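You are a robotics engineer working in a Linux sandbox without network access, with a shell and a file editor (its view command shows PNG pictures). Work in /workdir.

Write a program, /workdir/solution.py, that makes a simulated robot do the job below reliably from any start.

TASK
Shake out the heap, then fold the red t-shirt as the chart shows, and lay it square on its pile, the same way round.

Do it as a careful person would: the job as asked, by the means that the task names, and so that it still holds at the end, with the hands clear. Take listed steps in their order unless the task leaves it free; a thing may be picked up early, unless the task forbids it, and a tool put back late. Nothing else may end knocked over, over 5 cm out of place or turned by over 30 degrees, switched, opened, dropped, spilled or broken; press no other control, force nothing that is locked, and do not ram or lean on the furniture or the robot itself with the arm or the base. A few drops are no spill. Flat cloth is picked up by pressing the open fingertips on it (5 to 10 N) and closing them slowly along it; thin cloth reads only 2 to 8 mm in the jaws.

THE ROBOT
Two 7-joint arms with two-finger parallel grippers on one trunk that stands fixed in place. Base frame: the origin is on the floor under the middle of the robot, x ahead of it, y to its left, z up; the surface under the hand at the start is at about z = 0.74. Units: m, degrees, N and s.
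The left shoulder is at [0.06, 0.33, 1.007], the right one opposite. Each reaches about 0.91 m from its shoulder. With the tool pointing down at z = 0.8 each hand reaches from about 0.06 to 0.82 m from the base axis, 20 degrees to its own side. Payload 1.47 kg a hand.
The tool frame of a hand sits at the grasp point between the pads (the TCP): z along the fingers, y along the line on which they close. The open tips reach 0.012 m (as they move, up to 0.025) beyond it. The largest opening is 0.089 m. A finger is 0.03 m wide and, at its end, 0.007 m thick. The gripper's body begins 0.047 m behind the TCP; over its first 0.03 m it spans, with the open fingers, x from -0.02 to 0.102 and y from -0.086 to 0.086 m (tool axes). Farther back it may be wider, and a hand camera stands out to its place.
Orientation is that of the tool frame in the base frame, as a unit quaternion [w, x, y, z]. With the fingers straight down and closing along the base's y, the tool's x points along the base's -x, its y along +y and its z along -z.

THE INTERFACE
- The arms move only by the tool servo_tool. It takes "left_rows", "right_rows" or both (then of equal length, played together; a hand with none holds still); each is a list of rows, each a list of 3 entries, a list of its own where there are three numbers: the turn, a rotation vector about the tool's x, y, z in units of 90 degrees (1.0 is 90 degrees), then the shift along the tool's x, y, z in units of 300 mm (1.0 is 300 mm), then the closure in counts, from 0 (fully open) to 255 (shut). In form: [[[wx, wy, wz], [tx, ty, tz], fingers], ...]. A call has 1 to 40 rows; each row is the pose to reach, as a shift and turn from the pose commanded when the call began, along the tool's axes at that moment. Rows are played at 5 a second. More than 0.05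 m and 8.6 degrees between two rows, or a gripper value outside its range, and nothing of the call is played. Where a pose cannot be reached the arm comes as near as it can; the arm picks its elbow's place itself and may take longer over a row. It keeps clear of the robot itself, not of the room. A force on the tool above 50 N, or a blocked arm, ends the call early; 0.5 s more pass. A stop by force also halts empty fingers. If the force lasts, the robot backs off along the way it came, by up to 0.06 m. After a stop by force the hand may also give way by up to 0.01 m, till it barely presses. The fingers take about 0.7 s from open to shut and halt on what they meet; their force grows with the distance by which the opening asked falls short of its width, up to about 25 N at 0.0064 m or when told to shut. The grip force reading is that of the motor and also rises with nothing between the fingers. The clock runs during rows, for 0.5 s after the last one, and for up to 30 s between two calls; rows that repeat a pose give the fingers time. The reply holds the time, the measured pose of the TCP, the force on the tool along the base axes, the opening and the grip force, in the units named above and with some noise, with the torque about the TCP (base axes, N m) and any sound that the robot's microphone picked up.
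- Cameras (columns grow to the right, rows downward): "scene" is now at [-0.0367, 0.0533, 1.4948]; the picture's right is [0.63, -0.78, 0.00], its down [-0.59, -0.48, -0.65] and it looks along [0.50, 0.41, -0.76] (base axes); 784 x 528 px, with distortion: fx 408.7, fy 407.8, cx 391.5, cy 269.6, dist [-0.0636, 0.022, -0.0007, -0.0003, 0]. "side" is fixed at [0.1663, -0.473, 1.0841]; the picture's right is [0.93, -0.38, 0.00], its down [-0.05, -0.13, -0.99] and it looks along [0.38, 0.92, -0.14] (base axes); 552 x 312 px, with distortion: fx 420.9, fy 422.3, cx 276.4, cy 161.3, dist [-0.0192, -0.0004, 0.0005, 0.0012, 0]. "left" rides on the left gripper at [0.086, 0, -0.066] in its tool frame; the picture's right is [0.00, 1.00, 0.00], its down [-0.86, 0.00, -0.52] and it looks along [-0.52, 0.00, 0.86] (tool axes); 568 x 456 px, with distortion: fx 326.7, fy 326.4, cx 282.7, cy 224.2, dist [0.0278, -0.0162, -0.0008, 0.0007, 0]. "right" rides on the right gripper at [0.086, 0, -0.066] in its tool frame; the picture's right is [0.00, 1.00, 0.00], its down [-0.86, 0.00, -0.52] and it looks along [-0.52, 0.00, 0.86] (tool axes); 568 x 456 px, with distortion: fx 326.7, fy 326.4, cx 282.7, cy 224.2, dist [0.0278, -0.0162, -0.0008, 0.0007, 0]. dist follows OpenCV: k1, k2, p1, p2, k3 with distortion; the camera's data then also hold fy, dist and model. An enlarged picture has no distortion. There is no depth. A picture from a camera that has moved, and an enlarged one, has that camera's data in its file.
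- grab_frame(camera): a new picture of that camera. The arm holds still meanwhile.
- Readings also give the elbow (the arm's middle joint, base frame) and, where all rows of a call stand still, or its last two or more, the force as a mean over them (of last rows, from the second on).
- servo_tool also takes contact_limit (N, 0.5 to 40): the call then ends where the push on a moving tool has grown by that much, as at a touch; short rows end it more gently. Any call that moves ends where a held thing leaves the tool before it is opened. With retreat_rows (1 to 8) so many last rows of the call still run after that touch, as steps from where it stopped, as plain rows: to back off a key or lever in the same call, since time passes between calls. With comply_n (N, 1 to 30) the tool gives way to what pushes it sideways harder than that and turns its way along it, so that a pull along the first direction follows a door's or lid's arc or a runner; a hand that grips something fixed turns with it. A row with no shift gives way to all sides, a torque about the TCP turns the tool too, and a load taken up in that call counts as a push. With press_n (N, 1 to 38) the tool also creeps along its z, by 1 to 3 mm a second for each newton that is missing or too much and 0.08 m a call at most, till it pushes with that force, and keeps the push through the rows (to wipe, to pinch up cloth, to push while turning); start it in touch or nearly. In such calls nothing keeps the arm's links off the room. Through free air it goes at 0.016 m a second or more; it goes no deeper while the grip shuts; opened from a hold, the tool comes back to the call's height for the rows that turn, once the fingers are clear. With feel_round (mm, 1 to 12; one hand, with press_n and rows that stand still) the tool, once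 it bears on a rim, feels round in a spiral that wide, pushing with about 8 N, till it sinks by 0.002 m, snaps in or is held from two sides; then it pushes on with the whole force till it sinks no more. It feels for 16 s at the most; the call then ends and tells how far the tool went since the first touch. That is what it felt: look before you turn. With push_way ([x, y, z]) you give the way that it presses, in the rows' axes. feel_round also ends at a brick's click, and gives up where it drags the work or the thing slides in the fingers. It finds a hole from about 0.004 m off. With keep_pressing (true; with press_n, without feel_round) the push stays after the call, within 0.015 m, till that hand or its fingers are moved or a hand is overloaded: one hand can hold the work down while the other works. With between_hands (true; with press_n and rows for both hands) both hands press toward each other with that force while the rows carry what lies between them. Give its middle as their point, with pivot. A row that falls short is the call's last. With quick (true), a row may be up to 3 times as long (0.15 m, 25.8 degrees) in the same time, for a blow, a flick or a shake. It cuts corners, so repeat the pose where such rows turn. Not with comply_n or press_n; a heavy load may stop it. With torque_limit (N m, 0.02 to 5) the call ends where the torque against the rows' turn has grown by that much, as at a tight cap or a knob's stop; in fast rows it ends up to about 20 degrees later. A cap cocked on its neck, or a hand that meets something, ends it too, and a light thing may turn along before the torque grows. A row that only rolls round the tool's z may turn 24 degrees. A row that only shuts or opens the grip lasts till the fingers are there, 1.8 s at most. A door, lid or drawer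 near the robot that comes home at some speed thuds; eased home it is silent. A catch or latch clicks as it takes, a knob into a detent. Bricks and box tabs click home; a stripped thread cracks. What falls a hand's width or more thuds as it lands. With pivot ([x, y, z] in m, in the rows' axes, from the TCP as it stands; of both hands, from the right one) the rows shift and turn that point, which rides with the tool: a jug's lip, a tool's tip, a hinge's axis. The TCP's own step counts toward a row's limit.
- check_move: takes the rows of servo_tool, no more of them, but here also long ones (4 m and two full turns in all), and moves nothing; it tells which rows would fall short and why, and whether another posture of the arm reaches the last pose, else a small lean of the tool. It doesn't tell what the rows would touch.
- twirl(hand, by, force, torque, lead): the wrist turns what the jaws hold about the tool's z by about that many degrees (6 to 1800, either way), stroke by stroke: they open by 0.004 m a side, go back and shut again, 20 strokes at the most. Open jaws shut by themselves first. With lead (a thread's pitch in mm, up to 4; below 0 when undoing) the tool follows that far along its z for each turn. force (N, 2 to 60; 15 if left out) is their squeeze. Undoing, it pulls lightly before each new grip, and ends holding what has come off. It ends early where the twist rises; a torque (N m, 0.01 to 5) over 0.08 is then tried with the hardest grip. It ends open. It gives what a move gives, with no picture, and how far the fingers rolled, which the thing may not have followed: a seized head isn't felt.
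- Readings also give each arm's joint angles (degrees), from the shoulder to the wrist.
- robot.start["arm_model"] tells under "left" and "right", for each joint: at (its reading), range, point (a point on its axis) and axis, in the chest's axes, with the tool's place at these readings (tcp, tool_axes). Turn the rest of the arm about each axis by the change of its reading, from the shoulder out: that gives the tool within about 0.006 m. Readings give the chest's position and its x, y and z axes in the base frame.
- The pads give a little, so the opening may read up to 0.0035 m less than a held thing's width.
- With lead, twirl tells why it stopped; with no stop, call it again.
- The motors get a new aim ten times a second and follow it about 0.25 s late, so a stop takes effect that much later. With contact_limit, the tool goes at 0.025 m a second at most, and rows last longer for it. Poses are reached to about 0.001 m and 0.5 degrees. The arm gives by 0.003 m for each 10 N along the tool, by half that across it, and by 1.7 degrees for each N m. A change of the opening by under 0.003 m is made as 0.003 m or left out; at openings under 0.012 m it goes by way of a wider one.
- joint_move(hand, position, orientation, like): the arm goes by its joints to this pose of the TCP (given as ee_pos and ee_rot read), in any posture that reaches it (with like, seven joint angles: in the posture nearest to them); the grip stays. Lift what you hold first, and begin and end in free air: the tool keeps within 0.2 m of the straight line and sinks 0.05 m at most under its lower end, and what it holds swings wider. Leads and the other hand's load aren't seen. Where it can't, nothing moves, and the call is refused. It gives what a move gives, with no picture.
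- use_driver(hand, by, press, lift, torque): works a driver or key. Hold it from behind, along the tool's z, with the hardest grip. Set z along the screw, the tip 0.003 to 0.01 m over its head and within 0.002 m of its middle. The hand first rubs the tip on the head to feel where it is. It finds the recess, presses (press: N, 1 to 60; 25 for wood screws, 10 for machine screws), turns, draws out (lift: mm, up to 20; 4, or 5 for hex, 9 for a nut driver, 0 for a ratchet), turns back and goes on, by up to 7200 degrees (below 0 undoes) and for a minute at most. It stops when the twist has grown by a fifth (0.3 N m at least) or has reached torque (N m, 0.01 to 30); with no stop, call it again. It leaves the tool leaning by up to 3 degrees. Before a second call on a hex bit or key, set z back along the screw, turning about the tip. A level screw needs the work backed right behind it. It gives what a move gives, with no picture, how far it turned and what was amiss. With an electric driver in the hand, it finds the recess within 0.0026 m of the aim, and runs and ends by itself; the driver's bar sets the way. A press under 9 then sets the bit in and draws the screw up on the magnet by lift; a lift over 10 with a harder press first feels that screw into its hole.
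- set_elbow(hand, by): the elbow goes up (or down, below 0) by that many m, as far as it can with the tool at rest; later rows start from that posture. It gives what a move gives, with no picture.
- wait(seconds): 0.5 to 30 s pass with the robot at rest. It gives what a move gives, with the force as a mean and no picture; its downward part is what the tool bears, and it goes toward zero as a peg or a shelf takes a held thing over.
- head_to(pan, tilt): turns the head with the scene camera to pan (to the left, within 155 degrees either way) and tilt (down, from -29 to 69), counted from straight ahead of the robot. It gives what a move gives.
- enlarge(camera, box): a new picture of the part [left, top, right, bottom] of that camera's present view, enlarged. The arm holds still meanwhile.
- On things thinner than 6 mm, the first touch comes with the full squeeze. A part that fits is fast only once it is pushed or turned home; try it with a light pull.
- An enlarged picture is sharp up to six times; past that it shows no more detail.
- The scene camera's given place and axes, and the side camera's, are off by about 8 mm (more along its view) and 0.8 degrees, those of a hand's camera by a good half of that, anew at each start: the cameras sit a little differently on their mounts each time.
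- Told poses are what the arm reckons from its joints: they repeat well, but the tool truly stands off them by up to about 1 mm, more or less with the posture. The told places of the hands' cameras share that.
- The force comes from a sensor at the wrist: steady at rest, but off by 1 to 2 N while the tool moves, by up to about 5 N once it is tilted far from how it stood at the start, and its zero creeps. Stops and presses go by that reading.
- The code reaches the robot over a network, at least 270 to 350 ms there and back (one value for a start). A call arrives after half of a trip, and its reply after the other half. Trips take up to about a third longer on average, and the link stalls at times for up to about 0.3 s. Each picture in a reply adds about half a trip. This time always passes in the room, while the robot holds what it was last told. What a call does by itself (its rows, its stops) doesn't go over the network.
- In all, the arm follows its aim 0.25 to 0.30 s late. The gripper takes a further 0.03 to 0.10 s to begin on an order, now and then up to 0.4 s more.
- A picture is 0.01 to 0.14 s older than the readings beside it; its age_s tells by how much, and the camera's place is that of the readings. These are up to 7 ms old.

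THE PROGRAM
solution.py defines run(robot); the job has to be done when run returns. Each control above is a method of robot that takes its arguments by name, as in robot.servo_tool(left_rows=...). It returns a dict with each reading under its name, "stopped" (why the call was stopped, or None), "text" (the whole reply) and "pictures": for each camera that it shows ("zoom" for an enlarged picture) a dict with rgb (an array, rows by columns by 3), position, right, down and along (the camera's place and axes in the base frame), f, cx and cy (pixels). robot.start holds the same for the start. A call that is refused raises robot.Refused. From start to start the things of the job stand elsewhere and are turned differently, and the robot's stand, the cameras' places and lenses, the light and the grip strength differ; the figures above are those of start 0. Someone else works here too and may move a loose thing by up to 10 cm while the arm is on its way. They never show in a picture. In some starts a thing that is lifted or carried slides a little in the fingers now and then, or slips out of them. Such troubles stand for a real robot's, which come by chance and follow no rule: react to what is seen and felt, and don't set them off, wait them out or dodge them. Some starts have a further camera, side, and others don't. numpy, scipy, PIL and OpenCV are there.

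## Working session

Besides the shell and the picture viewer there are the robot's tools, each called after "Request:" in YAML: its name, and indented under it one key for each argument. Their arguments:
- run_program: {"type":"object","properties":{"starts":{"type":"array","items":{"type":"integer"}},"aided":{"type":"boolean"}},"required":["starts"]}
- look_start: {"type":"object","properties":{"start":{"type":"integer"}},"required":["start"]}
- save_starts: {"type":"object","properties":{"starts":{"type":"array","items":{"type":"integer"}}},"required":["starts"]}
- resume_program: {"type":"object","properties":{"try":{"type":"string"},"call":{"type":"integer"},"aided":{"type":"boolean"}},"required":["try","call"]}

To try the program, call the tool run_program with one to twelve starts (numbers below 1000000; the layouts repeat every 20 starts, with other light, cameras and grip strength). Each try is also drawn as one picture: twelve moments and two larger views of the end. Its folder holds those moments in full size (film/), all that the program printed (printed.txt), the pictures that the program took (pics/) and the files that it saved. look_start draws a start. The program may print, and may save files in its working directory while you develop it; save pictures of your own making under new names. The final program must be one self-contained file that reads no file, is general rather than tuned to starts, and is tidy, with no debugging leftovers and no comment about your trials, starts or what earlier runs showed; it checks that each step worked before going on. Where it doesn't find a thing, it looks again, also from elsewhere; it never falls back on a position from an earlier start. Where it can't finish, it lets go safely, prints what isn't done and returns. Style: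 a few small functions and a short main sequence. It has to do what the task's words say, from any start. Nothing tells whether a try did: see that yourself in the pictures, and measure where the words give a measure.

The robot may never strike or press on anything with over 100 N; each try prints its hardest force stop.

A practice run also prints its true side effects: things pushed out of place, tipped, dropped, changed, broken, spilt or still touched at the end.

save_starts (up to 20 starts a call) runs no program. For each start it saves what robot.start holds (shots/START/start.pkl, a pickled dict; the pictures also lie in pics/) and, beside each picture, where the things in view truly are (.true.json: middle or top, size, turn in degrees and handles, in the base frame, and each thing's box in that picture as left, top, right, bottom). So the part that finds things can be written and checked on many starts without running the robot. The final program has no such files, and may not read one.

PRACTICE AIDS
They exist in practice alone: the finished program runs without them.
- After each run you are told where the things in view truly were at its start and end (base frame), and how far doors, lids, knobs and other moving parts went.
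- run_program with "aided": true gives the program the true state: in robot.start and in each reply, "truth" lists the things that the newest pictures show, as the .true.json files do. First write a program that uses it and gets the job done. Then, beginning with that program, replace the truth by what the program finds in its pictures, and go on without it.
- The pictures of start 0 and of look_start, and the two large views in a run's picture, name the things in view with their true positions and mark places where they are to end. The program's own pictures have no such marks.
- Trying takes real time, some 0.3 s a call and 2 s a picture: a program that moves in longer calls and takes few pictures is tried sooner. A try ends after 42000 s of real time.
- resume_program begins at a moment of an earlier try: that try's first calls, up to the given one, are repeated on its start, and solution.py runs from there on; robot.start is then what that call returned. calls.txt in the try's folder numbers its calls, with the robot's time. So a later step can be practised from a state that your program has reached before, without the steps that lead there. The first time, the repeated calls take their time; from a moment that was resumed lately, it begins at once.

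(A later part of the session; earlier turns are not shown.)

View /workdir/dev/m1.png

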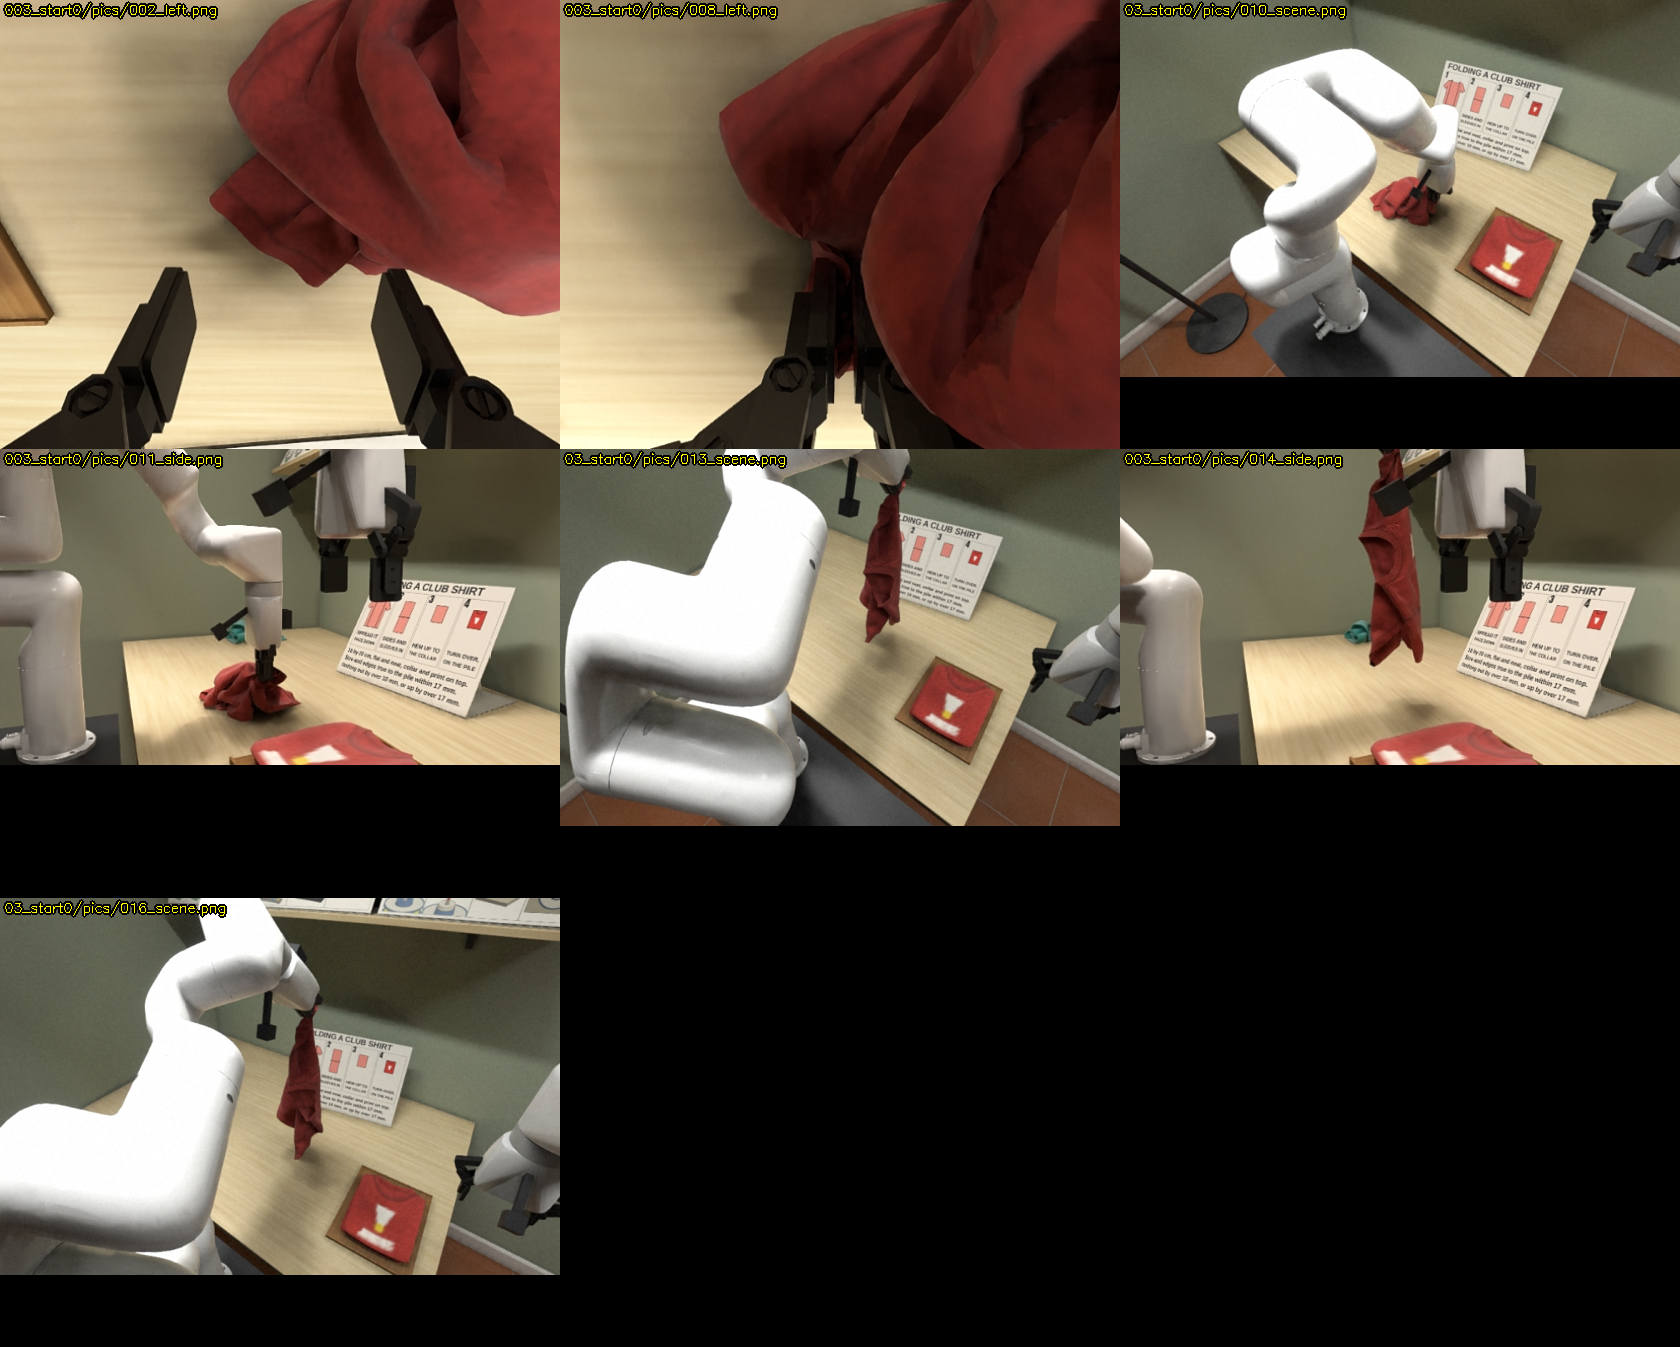

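Request:
run_program:
  starts: [0,1,2,3,4,5,6,7,8,9,10,11]
  aided: true

```text
start 0: the program ran to its end; ended at 47 s after 27 calls; force stops 0; side effects: none; picture: runs/004_start0/film.png
truly, at the start (base frame, m): red t-shirt middle [0.443, 0.434, 0.772], its own corners (two of the hem, then the upper outer ends) [[0.364, 0.43, 0.741], [0.436, 0.439, 0.741], [0.492, 0.336, 0.741], [0.388, 0.511, 0.741]], the middle of its top edge [0.527, 0.412, 0.745], 20% lying open; folded red t-shirt middle [0.465, 0.06, 0.779], turned -86.0 degrees; folded red t-shirt middle [0.477, 0.066, 0.758], turned -89.0 degrees; shirt board middle [0.47, 0.065, 0.746], turned -87.0 degrees
truly, at the end (base frame, m): red t-shirt middle [0.443, 0.434, 0.772], its own corners (two of the hem, then the upper outer ends) [[0.364, 0.43, 0.741], [0.436, 0.439, 0.741], [0.492, 0.336, 0.741], [0.388, 0.511, 0.741]], the middle of its top edge [0.527, 0.412, 0.745], 20% lying open; folded red t-shirt middle [0.465, 0.06, 0.779], turned -86.0 degrees; folded red t-shirt middle [0.477, 0.066, 0.758], turned -89.0 degrees; shirt board middle [0.47, 0.065, 0.746], turned -87.0 degrees
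8.1, -25.0, 39.5, -38.1] | right p[0.35, -0.2504, 0.9996] F[-0.1, 0.0, 0.3] o0.0889 gf0.1 q[-30.7, -44.7, 35.3, 141.5, 24.6, 78.5, -9.1]
   truth {'name': 'red t-shirt', 'centre': [0.443, 0.434, 0.772], 'corners': [[0.342, 0.485, 0.744], [0.491, 0.317, 0.748], [0.541, 0.39, 0.742], [0.372, 0.534, 0.744]], 'top_z': 0.851, 'own_corners': [[0.364, 0.43, 0.741], [0.436, 0.439, 0.741], [0.492, 0.336, 0.741], [0.388, 0.511, 0.741]], 'lies_open': 0.2, 'neck': [0.527, 0.412, 0.745]}
  stopped: stopped in row 10 (left hand): the force on the tool changed by as much as was asked; the commanded pose now lies on the row's line, as far along as the tool got
0 t 15.1 0.0889 [0.3503, 0.7503, 0.7526] [0.0, -0.2, 1.0] 0.4 [0.3503, 0.7503, 0.7526] [-0.06, -0.05, 0.76] 0.1
  stopped: stopped in row 7 (left hand): the force on the tool changed by as much as was asked; the commanded pose now lies on the row's line, as far along as the tool got
80 t 20.4 0.0608 [0.3496, 0.7495, 0.7611] [0.1, 0.2, 0.7] 0.2 [0.3496, 0.7495, 0.7611] [0.05, 0.15, 0.69] 0.2
  stopped: stopped in row 6 (left hand): the force on the tool changed by as much as was asked; the commanded pose now lies on the row's line, as far along as the tool got
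130 t 25.5 0.0433 [0.3501, 0.7505, 0.7641] [-0.2, 0.3, 0.7] 0.6 [0.3501, 0.7505, 0.7641] [-0.15, 0.25, 0.71] 0.6
  stopped: stopped in row 5 (left hand): the force on the tool changed by as much as was asked; the commanded pose now lies on the row's line, as far along as the tool got
170 t 30.6 0.0296 [0.3494, 0.7499, 0.7654] [0.6, 0.1, 0.9] 0.3 [0.3492, 0.7501, 0.7654] [0.33, 0.09, 0.68] 0.2
  stopped: stopped in row 5 (left hand): the force on the tool changed by as much as was asked; the commanded pose now lies on the row's line, as far along as the tool got
210 t 35.6 0.0156 [0.3509, 0.7498, 0.7658] [-0.1, 0.1, 0.5] 0.0 [0.3509, 0.7499, 0.7658] [-0.03, 0.07, 0.2] 0.1
  stopped: stopped in row 6 (left hand): the force on the tool changed by as much as was asked; the commanded pose now lies on the row's line, as far along as the tool got
255 t 40.7 0.0 [0.3496, 0.7501, 0.7647] [-0.2, 0.2, 0.4] 0.2 [0.3496, 0.7501, 0.7647] [-0.11, 0.02, 0.52] 20.7
dict_keys(['stopped', 'text', 'taken', 'truth', 'pictures']) taken
1.90 times; it has an f, cx and cy of its own (453, 568, 3)
left hand would fall short: row 1, 2 (row 1: the arm is stretched; short by 0.055 m and 0.0 degrees; no clear posture reaches the last pose from here)
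T1 1798507380.366349 136.13762402534485

start 1: the program ran to its end; ended at 47 s after 27 calls; force stops 0; side effects: none; picture: runs/004_start1/film.png
truly, at the start (base frame, m): red t-shirt middle [0.443, 0.434, 0.772], its own corners (two of the hem, then the upper outer ends) [[0.364, 0.43, 0.741], [0.436, 0.439, 0.741], [0.492, 0.336, 0.741], [0.388, 0.511, 0.741]], the middle of its top edge [0.527, 0.412, 0.745], 20% lying open; folded red t-shirt middle [0.392, 0.055, 0.779], turned -74.0 degrees; folded red t-shirt middle [0.402, 0.066, 0.758], turned -77.0 degrees; shirt board middle [0.396, 0.06, 0.746], turned -75.0 degrees
truly, at the end (base frame, m): red t-shirt middle [0.443, 0.434, 0.772], its own corners (two of the hem, then the upper outer ends) [[0.364, 0.43, 0.741], [0.436, 0.439, 0.741], [0.492, 0.336, 0.741], [0.388, 0.511, 0.741]], the middle of its top edge [0.527, 0.412, 0.745], 20% lying open; folded red t-shirt middle [0.392, 0.055, 0.779], turned -74.0 degrees; folded red t-shirt middle [0.402, 0.066, 0.758], turned -77.0 degrees; shirt board middle [0.396, 0.06, 0.746], turned -75.0 degrees
39.5, -38.4] | right p[0.3496, -0.2503, 0.9997] F[-0.1, 0.1, 0.3] o0.0888 gf0.0 q[-30.6, -44.6, 35.2, 141.5, 24.4, 78.6, -9.2]
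   truth {'name': 'red t-shirt', 'centre': [0.443, 0.434, 0.772], 'corners': [[0.342, 0.485, 0.744], [0.491, 0.317, 0.748], [0.541, 0.39, 0.742], [0.372, 0.534, 0.744]], 'top_z': 0.851, 'own_corners': [[0.364, 0.43, 0.741], [0.436, 0.439, 0.741], [0.492, 0.336, 0.741], [0.388, 0.511, 0.741]], 'lies_open': 0.2, 'neck': [0.527, 0.412, 0.745]}
  stopped: stopped in row 10 (left hand): the force on the tool changed by as much as was asked; the commanded pose now lies on the row's line, as far along as the tool got
0 t 15.4 0.0888 [0.3503, 0.7512, 0.7522] [0.2, -0.1, 0.0] -0.4 [0.3502, 0.7512, 0.7522] [0.18, -0.08, -0.04] 0.1
  stopped: stopped in row 7 (left hand): the force on the tool changed by as much as was asked; the commanded pose now lies on the row's line, as far along as the tool got
80 t 20.8 0.0612 [0.3499, 0.7492, 0.7607] [0.1, 0.1, 0.3] -0.4 [0.3499, 0.7492, 0.7607] [0.16, 0.1, 0.26] 0.0
  stopped: stopped in row 6 (left hand): the force on the tool changed by as much as was asked; the commanded pose now lies on the row's line, as far along as the tool got
130 t 26.1 0.0432 [0.3502, 0.7503, 0.7637] [-0.2, -0.5, 0.5] -0.2 [0.3503, 0.7504, 0.7637] [0.1, -0.47, 0.26] 0.1
  stopped: stopped in row 5 (left hand): the force on the tool changed by as much as was asked; the commanded pose now lies on the row's line, as far along as the tool got
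170 t 31.2 0.0293 [0.3504, 0.7501, 0.7648] [-0.4, -0.1, 0.1] -0.4 [0.3504, 0.7502, 0.7648] [-0.37, -0.16, 0.06] 0.6
  stopped: stopped in row 5 (left hand): the force on the tool changed by as much as was asked; the commanded pose now lies on the row's line, as far along as the tool got
210 t 36.3 0.0152 [0.3505, 0.7495, 0.7652] [0.3, 0.0, 0.0] -0.2 [0.3505, 0.7495, 0.7652] [0.2, 0.05, -0.09] 0.1
  stopped: stopped in row 6 (left hand): the force on the tool changed by as much as was asked; the commanded pose now lies on the row's line, as far along as the tool got
255 t 41.5 0.0 [0.3493, 0.7498, 0.7644] [-0.1, -0.3, 0.0] -0.3 [0.3494, 0.7499, 0.7644] [-0.09, -0.22, -0.08] 23.1
dict_keys(['stopped', 'text', 'taken', 'truth', 'pictures']) taken
1.90 times; it has an f, cx and cy of its own (453, 568, 3)
left hand would fall short: row 1, 2 (row 1: the arm is stretched; short by 0.055 m and 0.0 degrees; no clear posture reaches the last pose from here)
T1 1798507380.022148 135.1681685447693

start 2: the program ran to its end; ended at 46 s after 27 calls; force stops 0; side effects: none; picture: runs/004_start2/film.png
truly, at the start (base frame, m): red t-shirt middle [0.443, 0.434, 0.772], its own corners (two of the hem, then the upper outer ends) [[0.364, 0.43, 0.741], [0.436, 0.439, 0.741], [0.492, 0.336, 0.741], [0.388, 0.511, 0.741]], the middle of its top edge [0.527, 0.412, 0.745], 20% lying open; folded red t-shirt middle [0.457, 0.074, 0.779], turned -86.0 degrees; folded red t-shirt middle [0.469, 0.08, 0.758], turned -89.0 degrees; shirt board middle [0.462, 0.079, 0.746], turned -88.0 degrees
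truly, at the end (base frame, m): red t-shirt middle [0.443, 0.434, 0.772], its own corners (two of the hem, then the upper outer ends) [[0.364, 0.43, 0.741], [0.436, 0.439, 0.741], [0.492, 0.336, 0.741], [0.388, 0.511, 0.741]], the middle of its top edge [0.527, 0.412, 0.745], 20% lying open; folded red t-shirt middle [0.457, 0.074, 0.779], turned -86.0 degrees; folded red t-shirt middle [0.469, 0.08, 0.758], turned -89.0 degrees; shirt board middle [0.462, 0.079, 0.746], turned -88.0 degrees
 118.2, -24.8, 39.5, -38.1] | right p[0.3498, -0.2502, 0.9997] F[0.0, 0.1, -0.2] o0.0888 gf0.0 q[-30.7, -44.8, 35.4, 141.5, 24.4, 78.5, -9.2]
   truth {'name': 'red t-shirt', 'centre': [0.443, 0.434, 0.772], 'corners': [[0.342, 0.485, 0.744], [0.491, 0.317, 0.748], [0.541, 0.39, 0.742], [0.372, 0.534, 0.744]], 'top_z': 0.851, 'own_corners': [[0.364, 0.43, 0.741], [0.436, 0.439, 0.741], [0.492, 0.336, 0.741], [0.388, 0.511, 0.741]], 'lies_open': 0.2, 'neck': [0.527, 0.412, 0.745]}
  stopped: stopped in row 10 (left hand): the force on the tool changed by as much as was asked; the commanded pose now lies on the row's line, as far along as the tool got
0 t 14.9 0.0888 [0.3512, 0.7499, 0.7527] [0.5, -0.3, 0.9] -0.1 [0.3511, 0.75, 0.7527] [0.22, -0.28, 0.68] 0.0
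  stopped: stopped in row 7 (left hand): the force on the tool changed by as much as was asked; the commanded pose now lies on the row's line, as far along as the tool got
80 t 20.3 0.0615 [0.3496, 0.7501, 0.7612] [-0.2, -0.2, 0.6] 0.0 [0.3496, 0.7501, 0.7612] [0.23, -0.13, 0.34] 0.0
  stopped: stopped in row 6 (left hand): the force on the tool changed by as much as was asked; the commanded pose now lies on the row's line, as far along as the tool got
130 t 25.5 0.0441 [0.3496, 0.7499, 0.7641] [0.2, -0.2, 0.3] -0.1 [0.3495, 0.7499, 0.7641] [0.11, 0.06, 0.29] 0.1
  stopped: stopped in row 6 (left hand): the force on the tool changed by as much as was asked; the commanded pose now lies on the row's line, as far along as the tool got
170 t 30.6 0.03 [0.35, 0.75, 0.7653] [0.2, -0.1, 0.4] -0.1 [0.35, 0.7501, 0.7653] [0.16, -0.02, 0.37] 0.0
  stopped: stopped in row 6 (left hand): the force on the tool changed by as much as was asked; the commanded pose now lies on the row's line, as far along as the tool got
210 t 35.7 0.0159 [0.3512, 0.7498, 0.7657] [-0.2, -0.2, 0.8] 0.0 [0.3513, 0.7498, 0.7657] [0.06, -0.13, 0.3] 0.0
  stopped: stopped in row 6 (left hand): the force on the tool changed by as much as was asked; the commanded pose now lies on the row's line, as far along as the tool got
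255 t 40.8 0.0 [0.3495, 0.7503, 0.7648] [0.0, 0.6, 0.1] -0.3 [0.3494, 0.7503, 0.7648] [0.3, 0.36, 0.25] 17.9
dict_keys(['stopped', 'text', 'taken', 'truth', 'pictures']) taken
1.90 times; it has an f, cx and cy of its own (453, 568, 3)
left hand would fall short: row 1, 2 (row 1: the arm is stretched; short by 0.057 m and 0.0 degrees; no clear posture reaches the last pose from here)
T1 1798507379.9678528 136.1958281993866

start 3: the program ran to its end; ended at 49 s after 27 calls; force stops 0; side effects: none; picture: runs/004_start3/film.png
truly, at the start (base frame, m): red t-shirt middle [0.437, 0.416, 0.772], its own corners (two of the hem, then the upper outer ends) [[0.516, 0.421, 0.741], [0.444, 0.412, 0.741], [0.387, 0.514, 0.741], [0.492, 0.339, 0.741]], the middle of its top edge [0.353, 0.438, 0.745], 20% lying open; folded red t-shirt middle [0.352, 0.03, 0.779], turned -89.0 degrees; folded red t-shirt middle [0.362, 0.034, 0.758], turned -92.0 degrees; shirt board middle [0.358, 0.035, 0.746], turned -90.0 degrees
truly, at the end (base frame, m): red t-shirt middle [0.437, 0.416, 0.772], its own corners (two of the hem, then the upper outer ends) [[0.516, 0.421, 0.741], [0.444, 0.412, 0.741], [0.387, 0.514, 0.741], [0.492, 0.339, 0.741]], the middle of its top edge [0.353, 0.438, 0.745], 20% lying open; folded red t-shirt middle [0.352, 0.03, 0.779], turned -89.0 degrees; folded red t-shirt middle [0.362, 0.034, 0.758], turned -92.0 degrees; shirt board middle [0.358, 0.035, 0.746], turned -90.0 degrees
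 39.8, -37.9] | right p[0.3501, -0.2498, 0.9998] F[0.0, 0.0, 0.1] o0.0888 gf0.0 q[-30.4, -44.8, 35.1, 141.6, 24.6, 78.3, -9.3]
   truth {'name': 'red t-shirt', 'centre': [0.437, 0.416, 0.772], 'corners': [[0.338, 0.46, 0.742], [0.507, 0.317, 0.744], [0.538, 0.365, 0.744], [0.389, 0.533, 0.748]], 'top_z': 0.851, 'own_corners': [[0.516, 0.421, 0.741], [0.444, 0.412, 0.741], [0.387, 0.514, 0.741], [0.492, 0.339, 0.741]], 'lies_open': 0.2, 'neck': [0.353, 0.438, 0.745]}
  stopped: stopped in row 10 (left hand): the force on the tool changed by as much as was asked; the commanded pose now lies on the row's line, as far along as the tool got
0 t 16.6 0.0888 [0.3496, 0.7499, 0.7523] [0.1, 0.0, 0.4] -0.4 [0.3496, 0.7501, 0.7523] [-0.04, 0.04, 0.28] 0.0
  stopped: stopped in row 7 (left hand): the force on the tool changed by as much as was asked; the commanded pose now lies on the row's line, as far along as the tool got
80 t 22.0 0.0616 [0.3506, 0.7499, 0.7609] [-0.3, 0.1, 0.5] -0.1 [0.3505, 0.7498, 0.7609] [-0.25, 0.11, 0.56] 0.0
  stopped: stopped in row 6 (left hand): the force on the tool changed by as much as was asked; the commanded pose now lies on the row's line, as far along as the tool got
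130 t 27.3 0.0436 [0.3503, 0.7501, 0.7638] [-0.1, 0.1, 0.4] -0.4 [0.3502, 0.7501, 0.7638] [0.1, 0.1, 0.1] 0.1
  stopped: stopped in row 5 (left hand): the force on the tool changed by as much as was asked; the commanded pose now lies on the row's line, as far along as the tool got
170 t 32.4 0.0296 [0.3502, 0.7498, 0.7651] [-0.2, 0.3, 0.1] 0.0 [0.3502, 0.7498, 0.7651] [-0.15, 0.18, -0.01] 0.0
  stopped: stopped in row 5 (left hand): the force on the tool changed by as much as was asked; the commanded pose now lies on the row's line, as far along as the tool got
210 t 37.6 0.0152 [0.3493, 0.7501, 0.7654] [-0.7, -0.2, 0.4] -0.4 [0.3493, 0.7501, 0.7654] [-0.73, -0.21, 0.34] 0.1
  stopped: stopped in row 5 (left hand): the force on the tool changed by as much as was asked; the commanded pose now lies on the row's line, as far along as the tool got
255 t 42.9 0.0 [0.3506, 0.7505, 0.7644] [-0.3, -0.3, 0.4] -0.3 [0.3506, 0.7505, 0.7644] [-0.15, -0.22, 0.39] 22.1
dict_keys(['stopped', 'text', 'taken', 'truth', 'pictures']) taken
1.90 times; it has an f, cx and cy of its own (453, 568, 3)
left hand would fall short: row 1, 2 (row 1: the arm is stretched; short by 0.054 m and 0.0 degrees; no clear posture reaches the last pose from here)
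T1 1798507387.316121 142.98544692993164

start 4: the program ran to its end; ended at 47 s after 27 calls; force stops 0; side effects: none; picture: runs/004_start4/film.png
truly, at the start (base frame, m): red t-shirt middle [0.437, 0.416, 0.772], its own corners (two of the hem, then the upper outer ends) [[0.516, 0.42, 0.741], [0.444, 0.411, 0.741], [0.388, 0.514, 0.741], [0.492, 0.339, 0.741]], the middle of its top edge [0.353, 0.438, 0.745], 20% lying open; folded red t-shirt middle [0.466, 0.052, 0.779], turned -91.0 degrees; folded red t-shirt middle [0.476, 0.054, 0.758], turned -94.0 degrees; shirt board middle [0.471, 0.057, 0.746], turned -93.0 degrees
truly, at the end (base frame, m): red t-shirt middle [0.437, 0.416, 0.772], its own corners (two of the hem, then the upper outer ends) [[0.516, 0.42, 0.741], [0.444, 0.411, 0.741], [0.388, 0.514, 0.741], [0.492, 0.339, 0.741]], the middle of its top edge [0.353, 0.438, 0.745], 20% lying open; folded red t-shirt middle [0.466, 0.052, 0.779], turned -91.0 degrees; folded red t-shirt middle [0.476, 0.054, 0.758], turned -94.0 degrees; shirt board middle [0.471, 0.057, 0.746], turned -93.0 degrees
, 39.8, -38.1] | right p[0.3503, -0.2499, 1.0] F[-0.2, -0.2, -0.1] o0.0887 gf0.1 q[-30.7, -44.5, 35.4, 141.3, 24.4, 78.6, -9.1]
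   truth {'name': 'red t-shirt', 'centre': [0.437, 0.416, 0.772], 'corners': [[0.339, 0.46, 0.742], [0.508, 0.316, 0.744], [0.538, 0.365, 0.744], [0.389, 0.533, 0.748]], 'top_z': 0.851, 'own_corners': [[0.516, 0.42, 0.741], [0.444, 0.411, 0.741], [0.388, 0.514, 0.741], [0.492, 0.339, 0.741]], 'lies_open': 0.2, 'neck': [0.353, 0.438, 0.745]}
  stopped: stopped in row 10 (left hand): the force on the tool changed by as much as was asked; the commanded pose now lies on the row's line, as far along as the tool got
0 t 14.8 0.0887 [0.3504, 0.7494, 0.752] [-0.4, -0.1, 0.7] 0.0 [0.3488, 0.7497, 0.752] [-0.2, -0.05, 0.33] 0.3
  stopped: stopped in row 7 (left hand): the force on the tool changed by as much as was asked; the commanded pose now lies on the row's line, as far along as the tool got
80 t 20.2 0.0612 [0.3493, 0.7506, 0.7604] [-0.2, -0.1, 0.2] -0.2 [0.3493, 0.7506, 0.7604] [-0.04, -0.02, 0.25] 0.0
  stopped: stopped in row 6 (left hand): the force on the tool changed by as much as was asked; the commanded pose now lies on the row's line, as far along as the tool got
130 t 25.5 0.0435 [0.3493, 0.7493, 0.7635] [-0.3, -0.4, 0.8] -0.1 [0.3493, 0.7494, 0.7635] [-0.25, -0.25, 0.63] 0.0
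  stopped: stopped in row 5 (left hand): the force on the tool changed by as much as was asked; the commanded pose now lies on the row's line, as far along as the tool got
170 t 30.7 0.0293 [0.3505, 0.7503, 0.7644] [-0.5, 0.0, 0.4] -0.3 [0.3506, 0.7503, 0.7645] [-0.44, -0.02, 0.2] 0.1
  stopped: stopped in row 5 (left hand): the force on the tool changed by as much as was asked; the commanded pose now lies on the row's line, as far along as the tool got
210 t 35.8 0.0151 [0.3499, 0.7495, 0.7649] [-0.2, 0.4, 0.5] -0.2 [0.3499, 0.7495, 0.7649] [-0.19, 0.35, 0.25] 0.0
  stopped: stopped in row 6 (left hand): the force on the tool changed by as much as was asked; the commanded pose now lies on the row's line, as far along as the tool got
255 t 41.1 0.0 [0.3504, 0.7503, 0.764] [0.0, 0.0, 0.4] -0.1 [0.3503, 0.7502, 0.764] [0.01, 0.03, 0.26] 22.8
dict_keys(['stopped', 'text', 'taken', 'truth', 'pictures']) taken
1.90 times; it has an f, cx and cy of its own (453, 568, 3)
left hand would fall short: row 1, 2 (row 1: the arm is stretched; short by 0.058 m and 0.0 degrees; no clear posture reaches the last pose from here)
T1 1798507339.2886157 138.84064197540283

start 5: the program ran to its end; ended at 49 s after 27 calls; force stops 0; side effects: none; picture: runs/004_start5/film.png
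truly, at the start (base frame, m): red t-shirt middle [0.443, 0.434, 0.772], its own corners (two of the hem, then the upper outer ends) [[0.364, 0.43, 0.741], [0.436, 0.439, 0.741], [0.492, 0.336, 0.741], [0.388, 0.511, 0.741]], the middle of its top edge [0.527, 0.412, 0.745], 20% lying open; folded red t-shirt middle [0.455, 0.039, 0.779], turned -94.0 degrees; folded red t-shirt middle [0.465, 0.039, 0.758], turned -97.0 degrees; shirt board middle [0.46, 0.044, 0.746], turned -95.0 degrees
truly, at the end (base frame, m): red t-shirt middle [0.443, 0.434, 0.772], its own corners (two of the hem, then the upper outer ends) [[0.364, 0.43, 0.741], [0.436, 0.439, 0.741], [0.492, 0.336, 0.741], [0.388, 0.511, 0.741]], the middle of its top edge [0.527, 0.412, 0.745], 20% lying open; folded red t-shirt middle [0.455, 0.039, 0.779], turned -94.0 degrees; folded red t-shirt middle [0.465, 0.039, 0.758], turned -97.0 degrees; shirt board middle [0.46, 0.044, 0.746], turned -95.0 degrees
39.6, -37.6] | right p[0.3497, -0.25, 0.9995] F[0.0, -0.1, -0.1] o0.0888 gf0.1 q[-30.7, -44.7, 35.3, 141.5, 24.5, 78.6, -9.1]
   truth {'name': 'red t-shirt', 'centre': [0.443, 0.434, 0.772], 'corners': [[0.342, 0.485, 0.744], [0.491, 0.317, 0.748], [0.541, 0.39, 0.742], [0.372, 0.534, 0.744]], 'top_z': 0.851, 'own_corners': [[0.364, 0.43, 0.741], [0.436, 0.439, 0.741], [0.492, 0.336, 0.741], [0.388, 0.511, 0.741]], 'lies_open': 0.2, 'neck': [0.527, 0.412, 0.745]}
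  stopped: stopped in row 10 (left hand): the force on the tool changed by as much as was asked; the commanded pose now lies on the row's line, as far along as the tool got
0 t 16.5 0.0888 [0.3502, 0.7491, 0.7522] [0.1, -0.3, 0.2] -0.5 [0.3502, 0.7491, 0.7522] [0.04, -0.3, 0.0] 0.2
  stopped: stopped in row 7 (left hand): the force on the tool changed by as much as was asked; the commanded pose now lies on the row's line, as far along as the tool got
80 t 21.9 0.0608 [0.3497, 0.7506, 0.7608] [0.3, -0.2, -0.3] -0.2 [0.3497, 0.7506, 0.7608] [0.11, -0.07, -0.21] 0.0
  stopped: stopped in row 6 (left hand): the force on the tool changed by as much as was asked; the commanded pose now lies on the row's line, as far along as the tool got
130 t 27.2 0.044 [0.3506, 0.7497, 0.7635] [0.3, -0.5, 0.2] -0.5 [0.3506, 0.7498, 0.7635] [0.33, -0.44, 0.09] 0.1
  stopped: stopped in row 6 (left hand): the force on the tool changed by as much as was asked; the commanded pose now lies on the row's line, as far along as the tool got
170 t 32.4 0.0295 [0.3493, 0.7503, 0.7649] [0.3, 0.0, -0.3] -0.4 [0.3493, 0.7503, 0.7649] [0.03, -0.2, 0.11] 0.1
  stopped: stopped in row 5 (left hand): the force on the tool changed by as much as was asked; the commanded pose now lies on the row's line, as far along as the tool got
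210 t 37.5 0.0155 [0.3503, 0.7498, 0.7653] [0.2, -0.3, 0.0] -0.5 [0.3503, 0.7498, 0.7653] [-0.13, -0.35, -0.2] 0.0
  stopped: stopped in row 6 (left hand): the force on the tool changed by as much as was asked; the commanded pose now lies on the row's line, as far along as the tool got
255 t 42.7 0.0 [0.35, 0.7499, 0.7643] [-0.2, -0.1, -0.1] -0.5 [0.3501, 0.7498, 0.7643] [0.03, -0.06, -0.33] 22.8
dict_keys(['stopped', 'text', 'taken', 'truth', 'pictures']) taken
1.90 times; it has an f, cx and cy of its own (453, 568, 3)
left hand would fall short: row 1, 2 (row 1: the arm is stretched; short by 0.053 m and 0.0 degrees; no clear posture reaches the last pose from here)
T1 1798507386.9553957 143.77481865882874

start 6: the program ran to its end; ended at 47 s after 27 calls; force stops 0; side effects: none; picture: runs/004_start6/film.png
truly, at the start (base frame, m): red t-shirt middle [0.437, 0.416, 0.772], its own corners (two of the hem, then the upper outer ends) [[0.516, 0.42, 0.741], [0.444, 0.411, 0.741], [0.388, 0.514, 0.741], [0.492, 0.339, 0.741]], the middle of its top edge [0.353, 0.438, 0.745], 20% lying open; folded red t-shirt middle [0.403, 0.077, 0.779], turned -106.0 degrees; folded red t-shirt middle [0.413, 0.078, 0.758], turned -108.0 degrees; shirt board middle [0.41, 0.08, 0.746], turned -107.0 degrees
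truly, at the end (base frame, m): red t-shirt middle [0.437, 0.416, 0.772], its own corners (two of the hem, then the upper outer ends) [[0.516, 0.42, 0.741], [0.444, 0.411, 0.741], [0.388, 0.514, 0.741], [0.492, 0.339, 0.741]], the middle of its top edge [0.353, 0.438, 0.745], 20% lying open; folded red t-shirt middle [0.403, 0.077, 0.779], turned -106.0 degrees; folded red t-shirt middle [0.413, 0.078, 0.758], turned -108.0 degrees; shirt board middle [0.41, 0.08, 0.746], turned -107.0 degrees
4.7, 39.7, -38.2] | right p[0.3499, -0.25, 0.9998] F[-0.1, -0.5, 0.0] o0.0888 gf0.1 q[-30.6, -44.8, 35.3, 141.5, 24.5, 78.5, -9.0]
   truth {'name': 'red t-shirt', 'centre': [0.437, 0.416, 0.772], 'corners': [[0.339, 0.46, 0.742], [0.508, 0.316, 0.744], [0.538, 0.365, 0.744], [0.389, 0.533, 0.748]], 'top_z': 0.851, 'own_corners': [[0.516, 0.42, 0.741], [0.444, 0.411, 0.741], [0.388, 0.514, 0.741], [0.492, 0.339, 0.741]], 'lies_open': 0.2, 'neck': [0.353, 0.438, 0.745]}
  stopped: stopped in row 10 (left hand): the force on the tool changed by as much as was asked; the commanded pose now lies on the row's line, as far along as the tool got
0 t 15.1 0.0888 [0.3499, 0.7504, 0.7522] [0.3, -0.1, 0.6] 0.1 [0.3497, 0.7505, 0.7522] [0.04, -0.23, 0.33] 0.1
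  stopped: stopped in row 7 (left hand): the force on the tool changed by as much as was asked; the commanded pose now lies on the row's line, as far along as the tool got
80 t 20.6 0.0607 [0.3498, 0.7498, 0.7606] [0.0, 0.1, 0.8] -0.2 [0.3498, 0.7498, 0.7606] [0.19, 0.03, 0.67] 0.0
  stopped: stopped in row 6 (left hand): the force on the tool changed by as much as was asked; the commanded pose now lies on the row's line, as far along as the tool got
130 t 25.9 0.0437 [0.3497, 0.7501, 0.7636] [-0.1, -0.7, 0.9] 0.0 [0.3506, 0.7492, 0.7635] [-0.07, -0.37, 0.52] 0.0
  stopped: stopped in row 6 (left hand): the force on the tool changed by as much as was asked; the commanded pose now lies on the row's line, as far along as the tool got
170 t 31.1 0.0296 [0.3508, 0.7497, 0.7648] [-0.2, -0.4, 0.6] 0.1 [0.3507, 0.7497, 0.7648] [-0.07, -0.25, 0.35] 0.0
  stopped: stopped in row 5 (left hand): the force on the tool changed by as much as was asked; the commanded pose now lies on the row's line, as far along as the tool got
210 t 36.2 0.0155 [0.3492, 0.7499, 0.7649] [0.1, -0.3, 0.6] 0.1 [0.3491, 0.75, 0.7649] [0.11, -0.36, 0.39] 0.0
  stopped: stopped in row 6 (left hand): the force on the tool changed by as much as was asked; the commanded pose now lies on the row's line, as far along as the tool got
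255 t 41.4 0.0 [0.3505, 0.7499, 0.7642] [-0.1, -0.3, 0.5] 0.1 [0.3504, 0.75, 0.7642] [-0.17, -0.24, 0.56] 22.1
dict_keys(['stopped', 'text', 'taken', 'truth', 'pictures']) taken
1.90 times; it has an f, cx and cy of its own (453, 568, 3)
left hand would fall short: row 1, 2 (row 1: the arm is stretched; short by 0.054 m and 0.0 degrees; no clear posture reaches the last pose from here)
T1 1798507337.2642882 136.86800169944763

start 7: the program ran to its end; ended at 48 s after 27 calls; force stops 0; side effects: none; picture: runs/004_start7/film.png
truly, at the start (base frame, m): red t-shirt middle [0.443, 0.434, 0.772], its own corners (two of the hem, then the upper outer ends) [[0.364, 0.43, 0.741], [0.436, 0.439, 0.741], [0.492, 0.336, 0.741], [0.388, 0.511, 0.741]], the middle of its top edge [0.527, 0.412, 0.745], 20% lying open; folded red t-shirt middle [0.456, 0.071, 0.779], turned -63.0 degrees; folded red t-shirt middle [0.463, 0.076, 0.758], turned -66.0 degrees; shirt board middle [0.458, 0.078, 0.746], turned -65.0 degrees
truly, at the end (base frame, m): red t-shirt middle [0.443, 0.434, 0.772], its own corners (two of the hem, then the upper outer ends) [[0.364, 0.43, 0.741], [0.436, 0.439, 0.741], [0.492, 0.336, 0.741], [0.388, 0.511, 0.741]], the middle of its top edge [0.527, 0.412, 0.745], 20% lying open; folded red t-shirt middle [0.456, 0.071, 0.779], turned -63.0 degrees; folded red t-shirt middle [0.463, 0.076, 0.758], turned -66.0 degrees; shirt board middle [0.458, 0.078, 0.746], turned -65.0 degrees
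, -25.3, 39.5, -37.7] | right p[0.3502, -0.25, 1.0001] F[0.0, -0.3, -0.1] o0.0888 gf0.1 q[-30.8, -45.0, 35.5, 141.5, 24.7, 78.5, -9.3]
   truth {'name': 'red t-shirt', 'centre': [0.443, 0.434, 0.772], 'corners': [[0.342, 0.486, 0.744], [0.49, 0.317, 0.748], [0.541, 0.39, 0.742], [0.372, 0.534, 0.744]], 'top_z': 0.851, 'own_corners': [[0.364, 0.43, 0.741], [0.436, 0.439, 0.741], [0.492, 0.336, 0.741], [0.388, 0.511, 0.741]], 'lies_open': 0.2, 'neck': [0.527, 0.412, 0.745]}
  stopped: stopped in row 10 (left hand): the force on the tool changed by as much as was asked; the commanded pose now lies on the row's line, as far along as the tool got
0 t 15.1 0.0888 [0.351, 0.7512, 0.7523] [-0.3, 0.2, 0.7] 0.4 [0.3509, 0.7511, 0.7524] [-0.16, 0.29, 0.48] 0.0
  stopped: stopped in row 7 (left hand): the force on the tool changed by as much as was asked; the commanded pose now lies on the row's line, as far along as the tool got
80 t 20.6 0.0608 [0.3495, 0.7502, 0.7609] [-0.5, 0.3, 0.8] 0.3 [0.3496, 0.7502, 0.7609] [-0.34, 0.3, 0.37] 0.4
  stopped: stopped in row 6 (left hand): the force on the tool changed by as much as was asked; the commanded pose now lies on the row's line, as far along as the tool got
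130 t 25.9 0.0436 [0.3499, 0.7495, 0.7641] [-0.1, -0.2, 1.1] 0.3 [0.3499, 0.7496, 0.7641] [0.08, -0.18, 0.79] 0.1
  stopped: stopped in row 5 (left hand): the force on the tool changed by as much as was asked; the commanded pose now lies on the row's line, as far along as the tool got
170 t 31.4 0.0296 [0.3499, 0.7499, 0.7651] [-0.4, 0.3, 0.9] 0.1 [0.3499, 0.7499, 0.7651] [-0.27, 0.28, 0.57] 0.0
  stopped: stopped in row 5 (left hand): the force on the tool changed by as much as was asked; the commanded pose now lies on the row's line, as far along as the tool got
210 t 36.6 0.0156 [0.3494, 0.7499, 0.7653] [-0.2, 0.2, 0.4] 0.0 [0.3495, 0.7498, 0.7653] [-0.08, 0.09, 0.33] 0.0
  stopped: stopped in row 6 (left hand): the force on the tool changed by as much as was asked; the commanded pose now lies on the row's line, as far along as the tool got
255 t 41.8 0.0 [0.3509, 0.7498, 0.7643] [0.0, -0.3, 0.6] 0.3 [0.3509, 0.7499, 0.7643] [0.14, -0.43, 0.71] 18.1
dict_keys(['stopped', 'text', 'taken', 'truth', 'pictures']) taken
1.90 times; it has an f, cx and cy of its own (453, 568, 3)
left hand would fall short: row 1, 2 (row 1: the arm is stretched; short by 0.054 m and 0.0 degrees; no clear posture reaches the last pose from here)
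T1 1798507340.143033 139.75414538383484

start 8: the program ran to its end; ended at 46 s after 27 calls; force stops 0; side effects: none; picture: runs/004_start8/film.png
truly, at the start (base frame, m): red t-shirt middle [0.437, 0.416, 0.772], its own corners (two of the hem, then the upper outer ends) [[0.516, 0.42, 0.741], [0.444, 0.411, 0.741], [0.388, 0.514, 0.741], [0.492, 0.339, 0.741]], the middle of its top edge [0.353, 0.438, 0.745], 20% lying open; folded red t-shirt middle [0.482, 0.077, 0.779], turned -101.0 degrees; folded red t-shirt middle [0.491, 0.075, 0.758], turned -104.0 degrees; shirt board middle [0.488, 0.081, 0.746], turned -102.0 degrees
truly, at the end (base frame, m): red t-shirt middle [0.437, 0.416, 0.772], its own corners (two of the hem, then the upper outer ends) [[0.516, 0.42, 0.741], [0.444, 0.411, 0.741], [0.388, 0.514, 0.741], [0.492, 0.339, 0.741]], the middle of its top edge [0.353, 0.438, 0.745], 20% lying open; folded red t-shirt middle [0.482, 0.077, 0.779], turned -101.0 degrees; folded red t-shirt middle [0.491, 0.075, 0.758], turned -104.0 degrees; shirt board middle [0.488, 0.081, 0.746], turned -102.0 degrees
.1, 118.2, -24.7, 39.4, -38.6] | right p[0.35, -0.2503, 0.9997] F[-0.1, 0.0, 0.3] o0.0888 gf0.1 q[-30.7, -45.0, 35.2, 141.7, 24.7, 78.4, -9.5]
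   truth {'name': 'red t-shirt', 'centre': [0.437, 0.416, 0.772], 'corners': [[0.339, 0.46, 0.742], [0.508, 0.316, 0.744], [0.538, 0.365, 0.744], [0.389, 0.533, 0.748]], 'top_z': 0.851, 'own_corners': [[0.516, 0.42, 0.741], [0.444, 0.411, 0.741], [0.388, 0.514, 0.741], [0.492, 0.339, 0.741]], 'lies_open': 0.2, 'neck': [0.353, 0.438, 0.745]}
  stopped: stopped in row 10 (left hand): the force on the tool changed by as much as was asked; the commanded pose now lies on the row's line, as far along as the tool got
0 t 14.6 0.0888 [0.349, 0.7499, 0.7518] [-0.1, -0.4, 0.2] 0.3 [0.3489, 0.7499, 0.7518] [-0.21, -0.2, -0.07] 0.5
  stopped: stopped in row 8 (left hand): the force on the tool changed by as much as was asked; the commanded pose now lies on the row's line, as far along as the tool got
80 t 20.1 0.0613 [0.3509, 0.7503, 0.7604] [-0.4, -0.1, 0.5] -0.1 [0.3509, 0.7502, 0.7604] [-0.48, 0.07, 0.36] 0.5
  stopped: stopped in row 6 (left hand): the force on the tool changed by as much as was asked; the commanded pose now lies on the row's line, as far along as the tool got
130 t 25.2 0.0437 [0.3492, 0.7499, 0.7633] [0.2, 0.1, 0.4] -0.2 [0.3493, 0.7499, 0.7633] [0.31, 0.16, 0.25] 0.0
  stopped: stopped in row 5 (left hand): the force on the tool changed by as much as was asked; the commanded pose now lies on the row's line, as far along as the tool got
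170 t 30.3 0.0297 [0.3505, 0.7497, 0.7644] [0.0, 0.0, 0.3] -0.1 [0.3505, 0.7497, 0.7644] [0.07, 0.1, 0.08] 0.0
  stopped: stopped in row 6 (left hand): the force on the tool changed by as much as was asked; the commanded pose now lies on the row's line, as far along as the tool got
210 t 35.4 0.016 [0.35, 0.7498, 0.765] [0.0, 0.2, -0.2] -0.3 [0.35, 0.7498, 0.765] [0.11, 0.2, -0.15] 0.3
  stopped: stopped in row 6 (left hand): the force on the tool changed by as much as was asked; the commanded pose now lies on the row's line, as far along as the tool got
255 t 40.6 0.0 [0.3502, 0.7508, 0.764] [0.2, 0.2, 0.0] -0.1 [0.3502, 0.7508, 0.764] [0.05, 0.15, 0.19] 15.4
dict_keys(['stopped', 'text', 'taken', 'truth', 'pictures']) taken
1.90 times; it has an f, cx and cy of its own (453, 568, 3)
left hand would fall short: row 1, 2 (row 1: the arm is stretched; short by 0.055 m and 0.0 degrees; no clear posture reaches the last pose from here)
T1 1798507335.2511127 134.6292655467987

start 9: the program ran to its end; ended at 50 s after 27 calls; force stops 0; side effects: none; picture: runs/004_start9/film.png
truly, at the start (base frame, m): red t-shirt middle [0.443, 0.434, 0.772], its own corners (two of the hem, then the upper outer ends) [[0.364, 0.43, 0.741], [0.436, 0.439, 0.741], [0.492, 0.336, 0.741], [0.388, 0.511, 0.741]], the middle of its top edge [0.527, 0.412, 0.745], 20% lying open; folded red t-shirt middle [0.391, 0.067, 0.779], turned -83.0 degrees; folded red t-shirt middle [0.402, 0.077, 0.758], turned -85.0 degrees; shirt board middle [0.395, 0.072, 0.746], turned -84.0 degrees
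truly, at the end (base frame, m): red t-shirt middle [0.443, 0.434, 0.772], its own corners (two of the hem, then the upper outer ends) [[0.364, 0.43, 0.741], [0.436, 0.439, 0.741], [0.492, 0.336, 0.741], [0.388, 0.511, 0.741]], the middle of its top edge [0.527, 0.412, 0.745], 20% lying open; folded red t-shirt middle [0.391, 0.067, 0.779], turned -83.0 degrees; folded red t-shirt middle [0.402, 0.077, 0.758], turned -85.0 degrees; shirt board middle [0.395, 0.072, 0.746], turned -84.0 degrees
8.1, -25.6, 39.6, -37.5] | right p[0.3502, -0.25, 0.9995] F[0.2, 0.1, -0.1] o0.0888 gf0.0 q[-30.7, -44.7, 35.4, 141.5, 24.5, 78.5, -9.1]
   truth {'name': 'red t-shirt', 'centre': [0.443, 0.434, 0.772], 'corners': [[0.342, 0.486, 0.744], [0.49, 0.317, 0.748], [0.541, 0.39, 0.742], [0.372, 0.534, 0.744]], 'top_z': 0.851, 'own_corners': [[0.364, 0.43, 0.741], [0.436, 0.439, 0.741], [0.492, 0.336, 0.741], [0.388, 0.511, 0.741]], 'lies_open': 0.2, 'neck': [0.527, 0.412, 0.745]}
  stopped: stopped in row 10 (left hand): the force on the tool changed by as much as was asked; the commanded pose now lies on the row's line, as far along as the tool got
0 t 15.7 0.0888 [0.3509, 0.7492, 0.7521] [0.4, 0.0, 0.8] -0.1 [0.3509, 0.7493, 0.7521] [0.23, -0.3, 0.64] 0.2
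  stopped: stopped in row 7 (left hand): the force on the tool changed by as much as was asked; the commanded pose now lies on the row's line, as far along as the tool got
80 t 21.4 0.0607 [0.3501, 0.7503, 0.7609] [0.0, -0.2, 0.0] 0.2 [0.3501, 0.7503, 0.761] [-0.03, -0.02, -0.16] 0.0
  stopped: stopped in row 6 (left hand): the force on the tool changed by as much as was asked; the commanded pose now lies on the row's line, as far along as the tool got
130 t 26.8 0.0433 [0.3498, 0.7503, 0.7636] [0.3, -0.3, 0.3] 0.1 [0.3498, 0.7503, 0.7636] [0.45, -0.28, 0.21] 0.2
  stopped: stopped in row 6 (left hand): the force on the tool changed by as much as was asked; the commanded pose now lies on the row's line, as far along as the tool got
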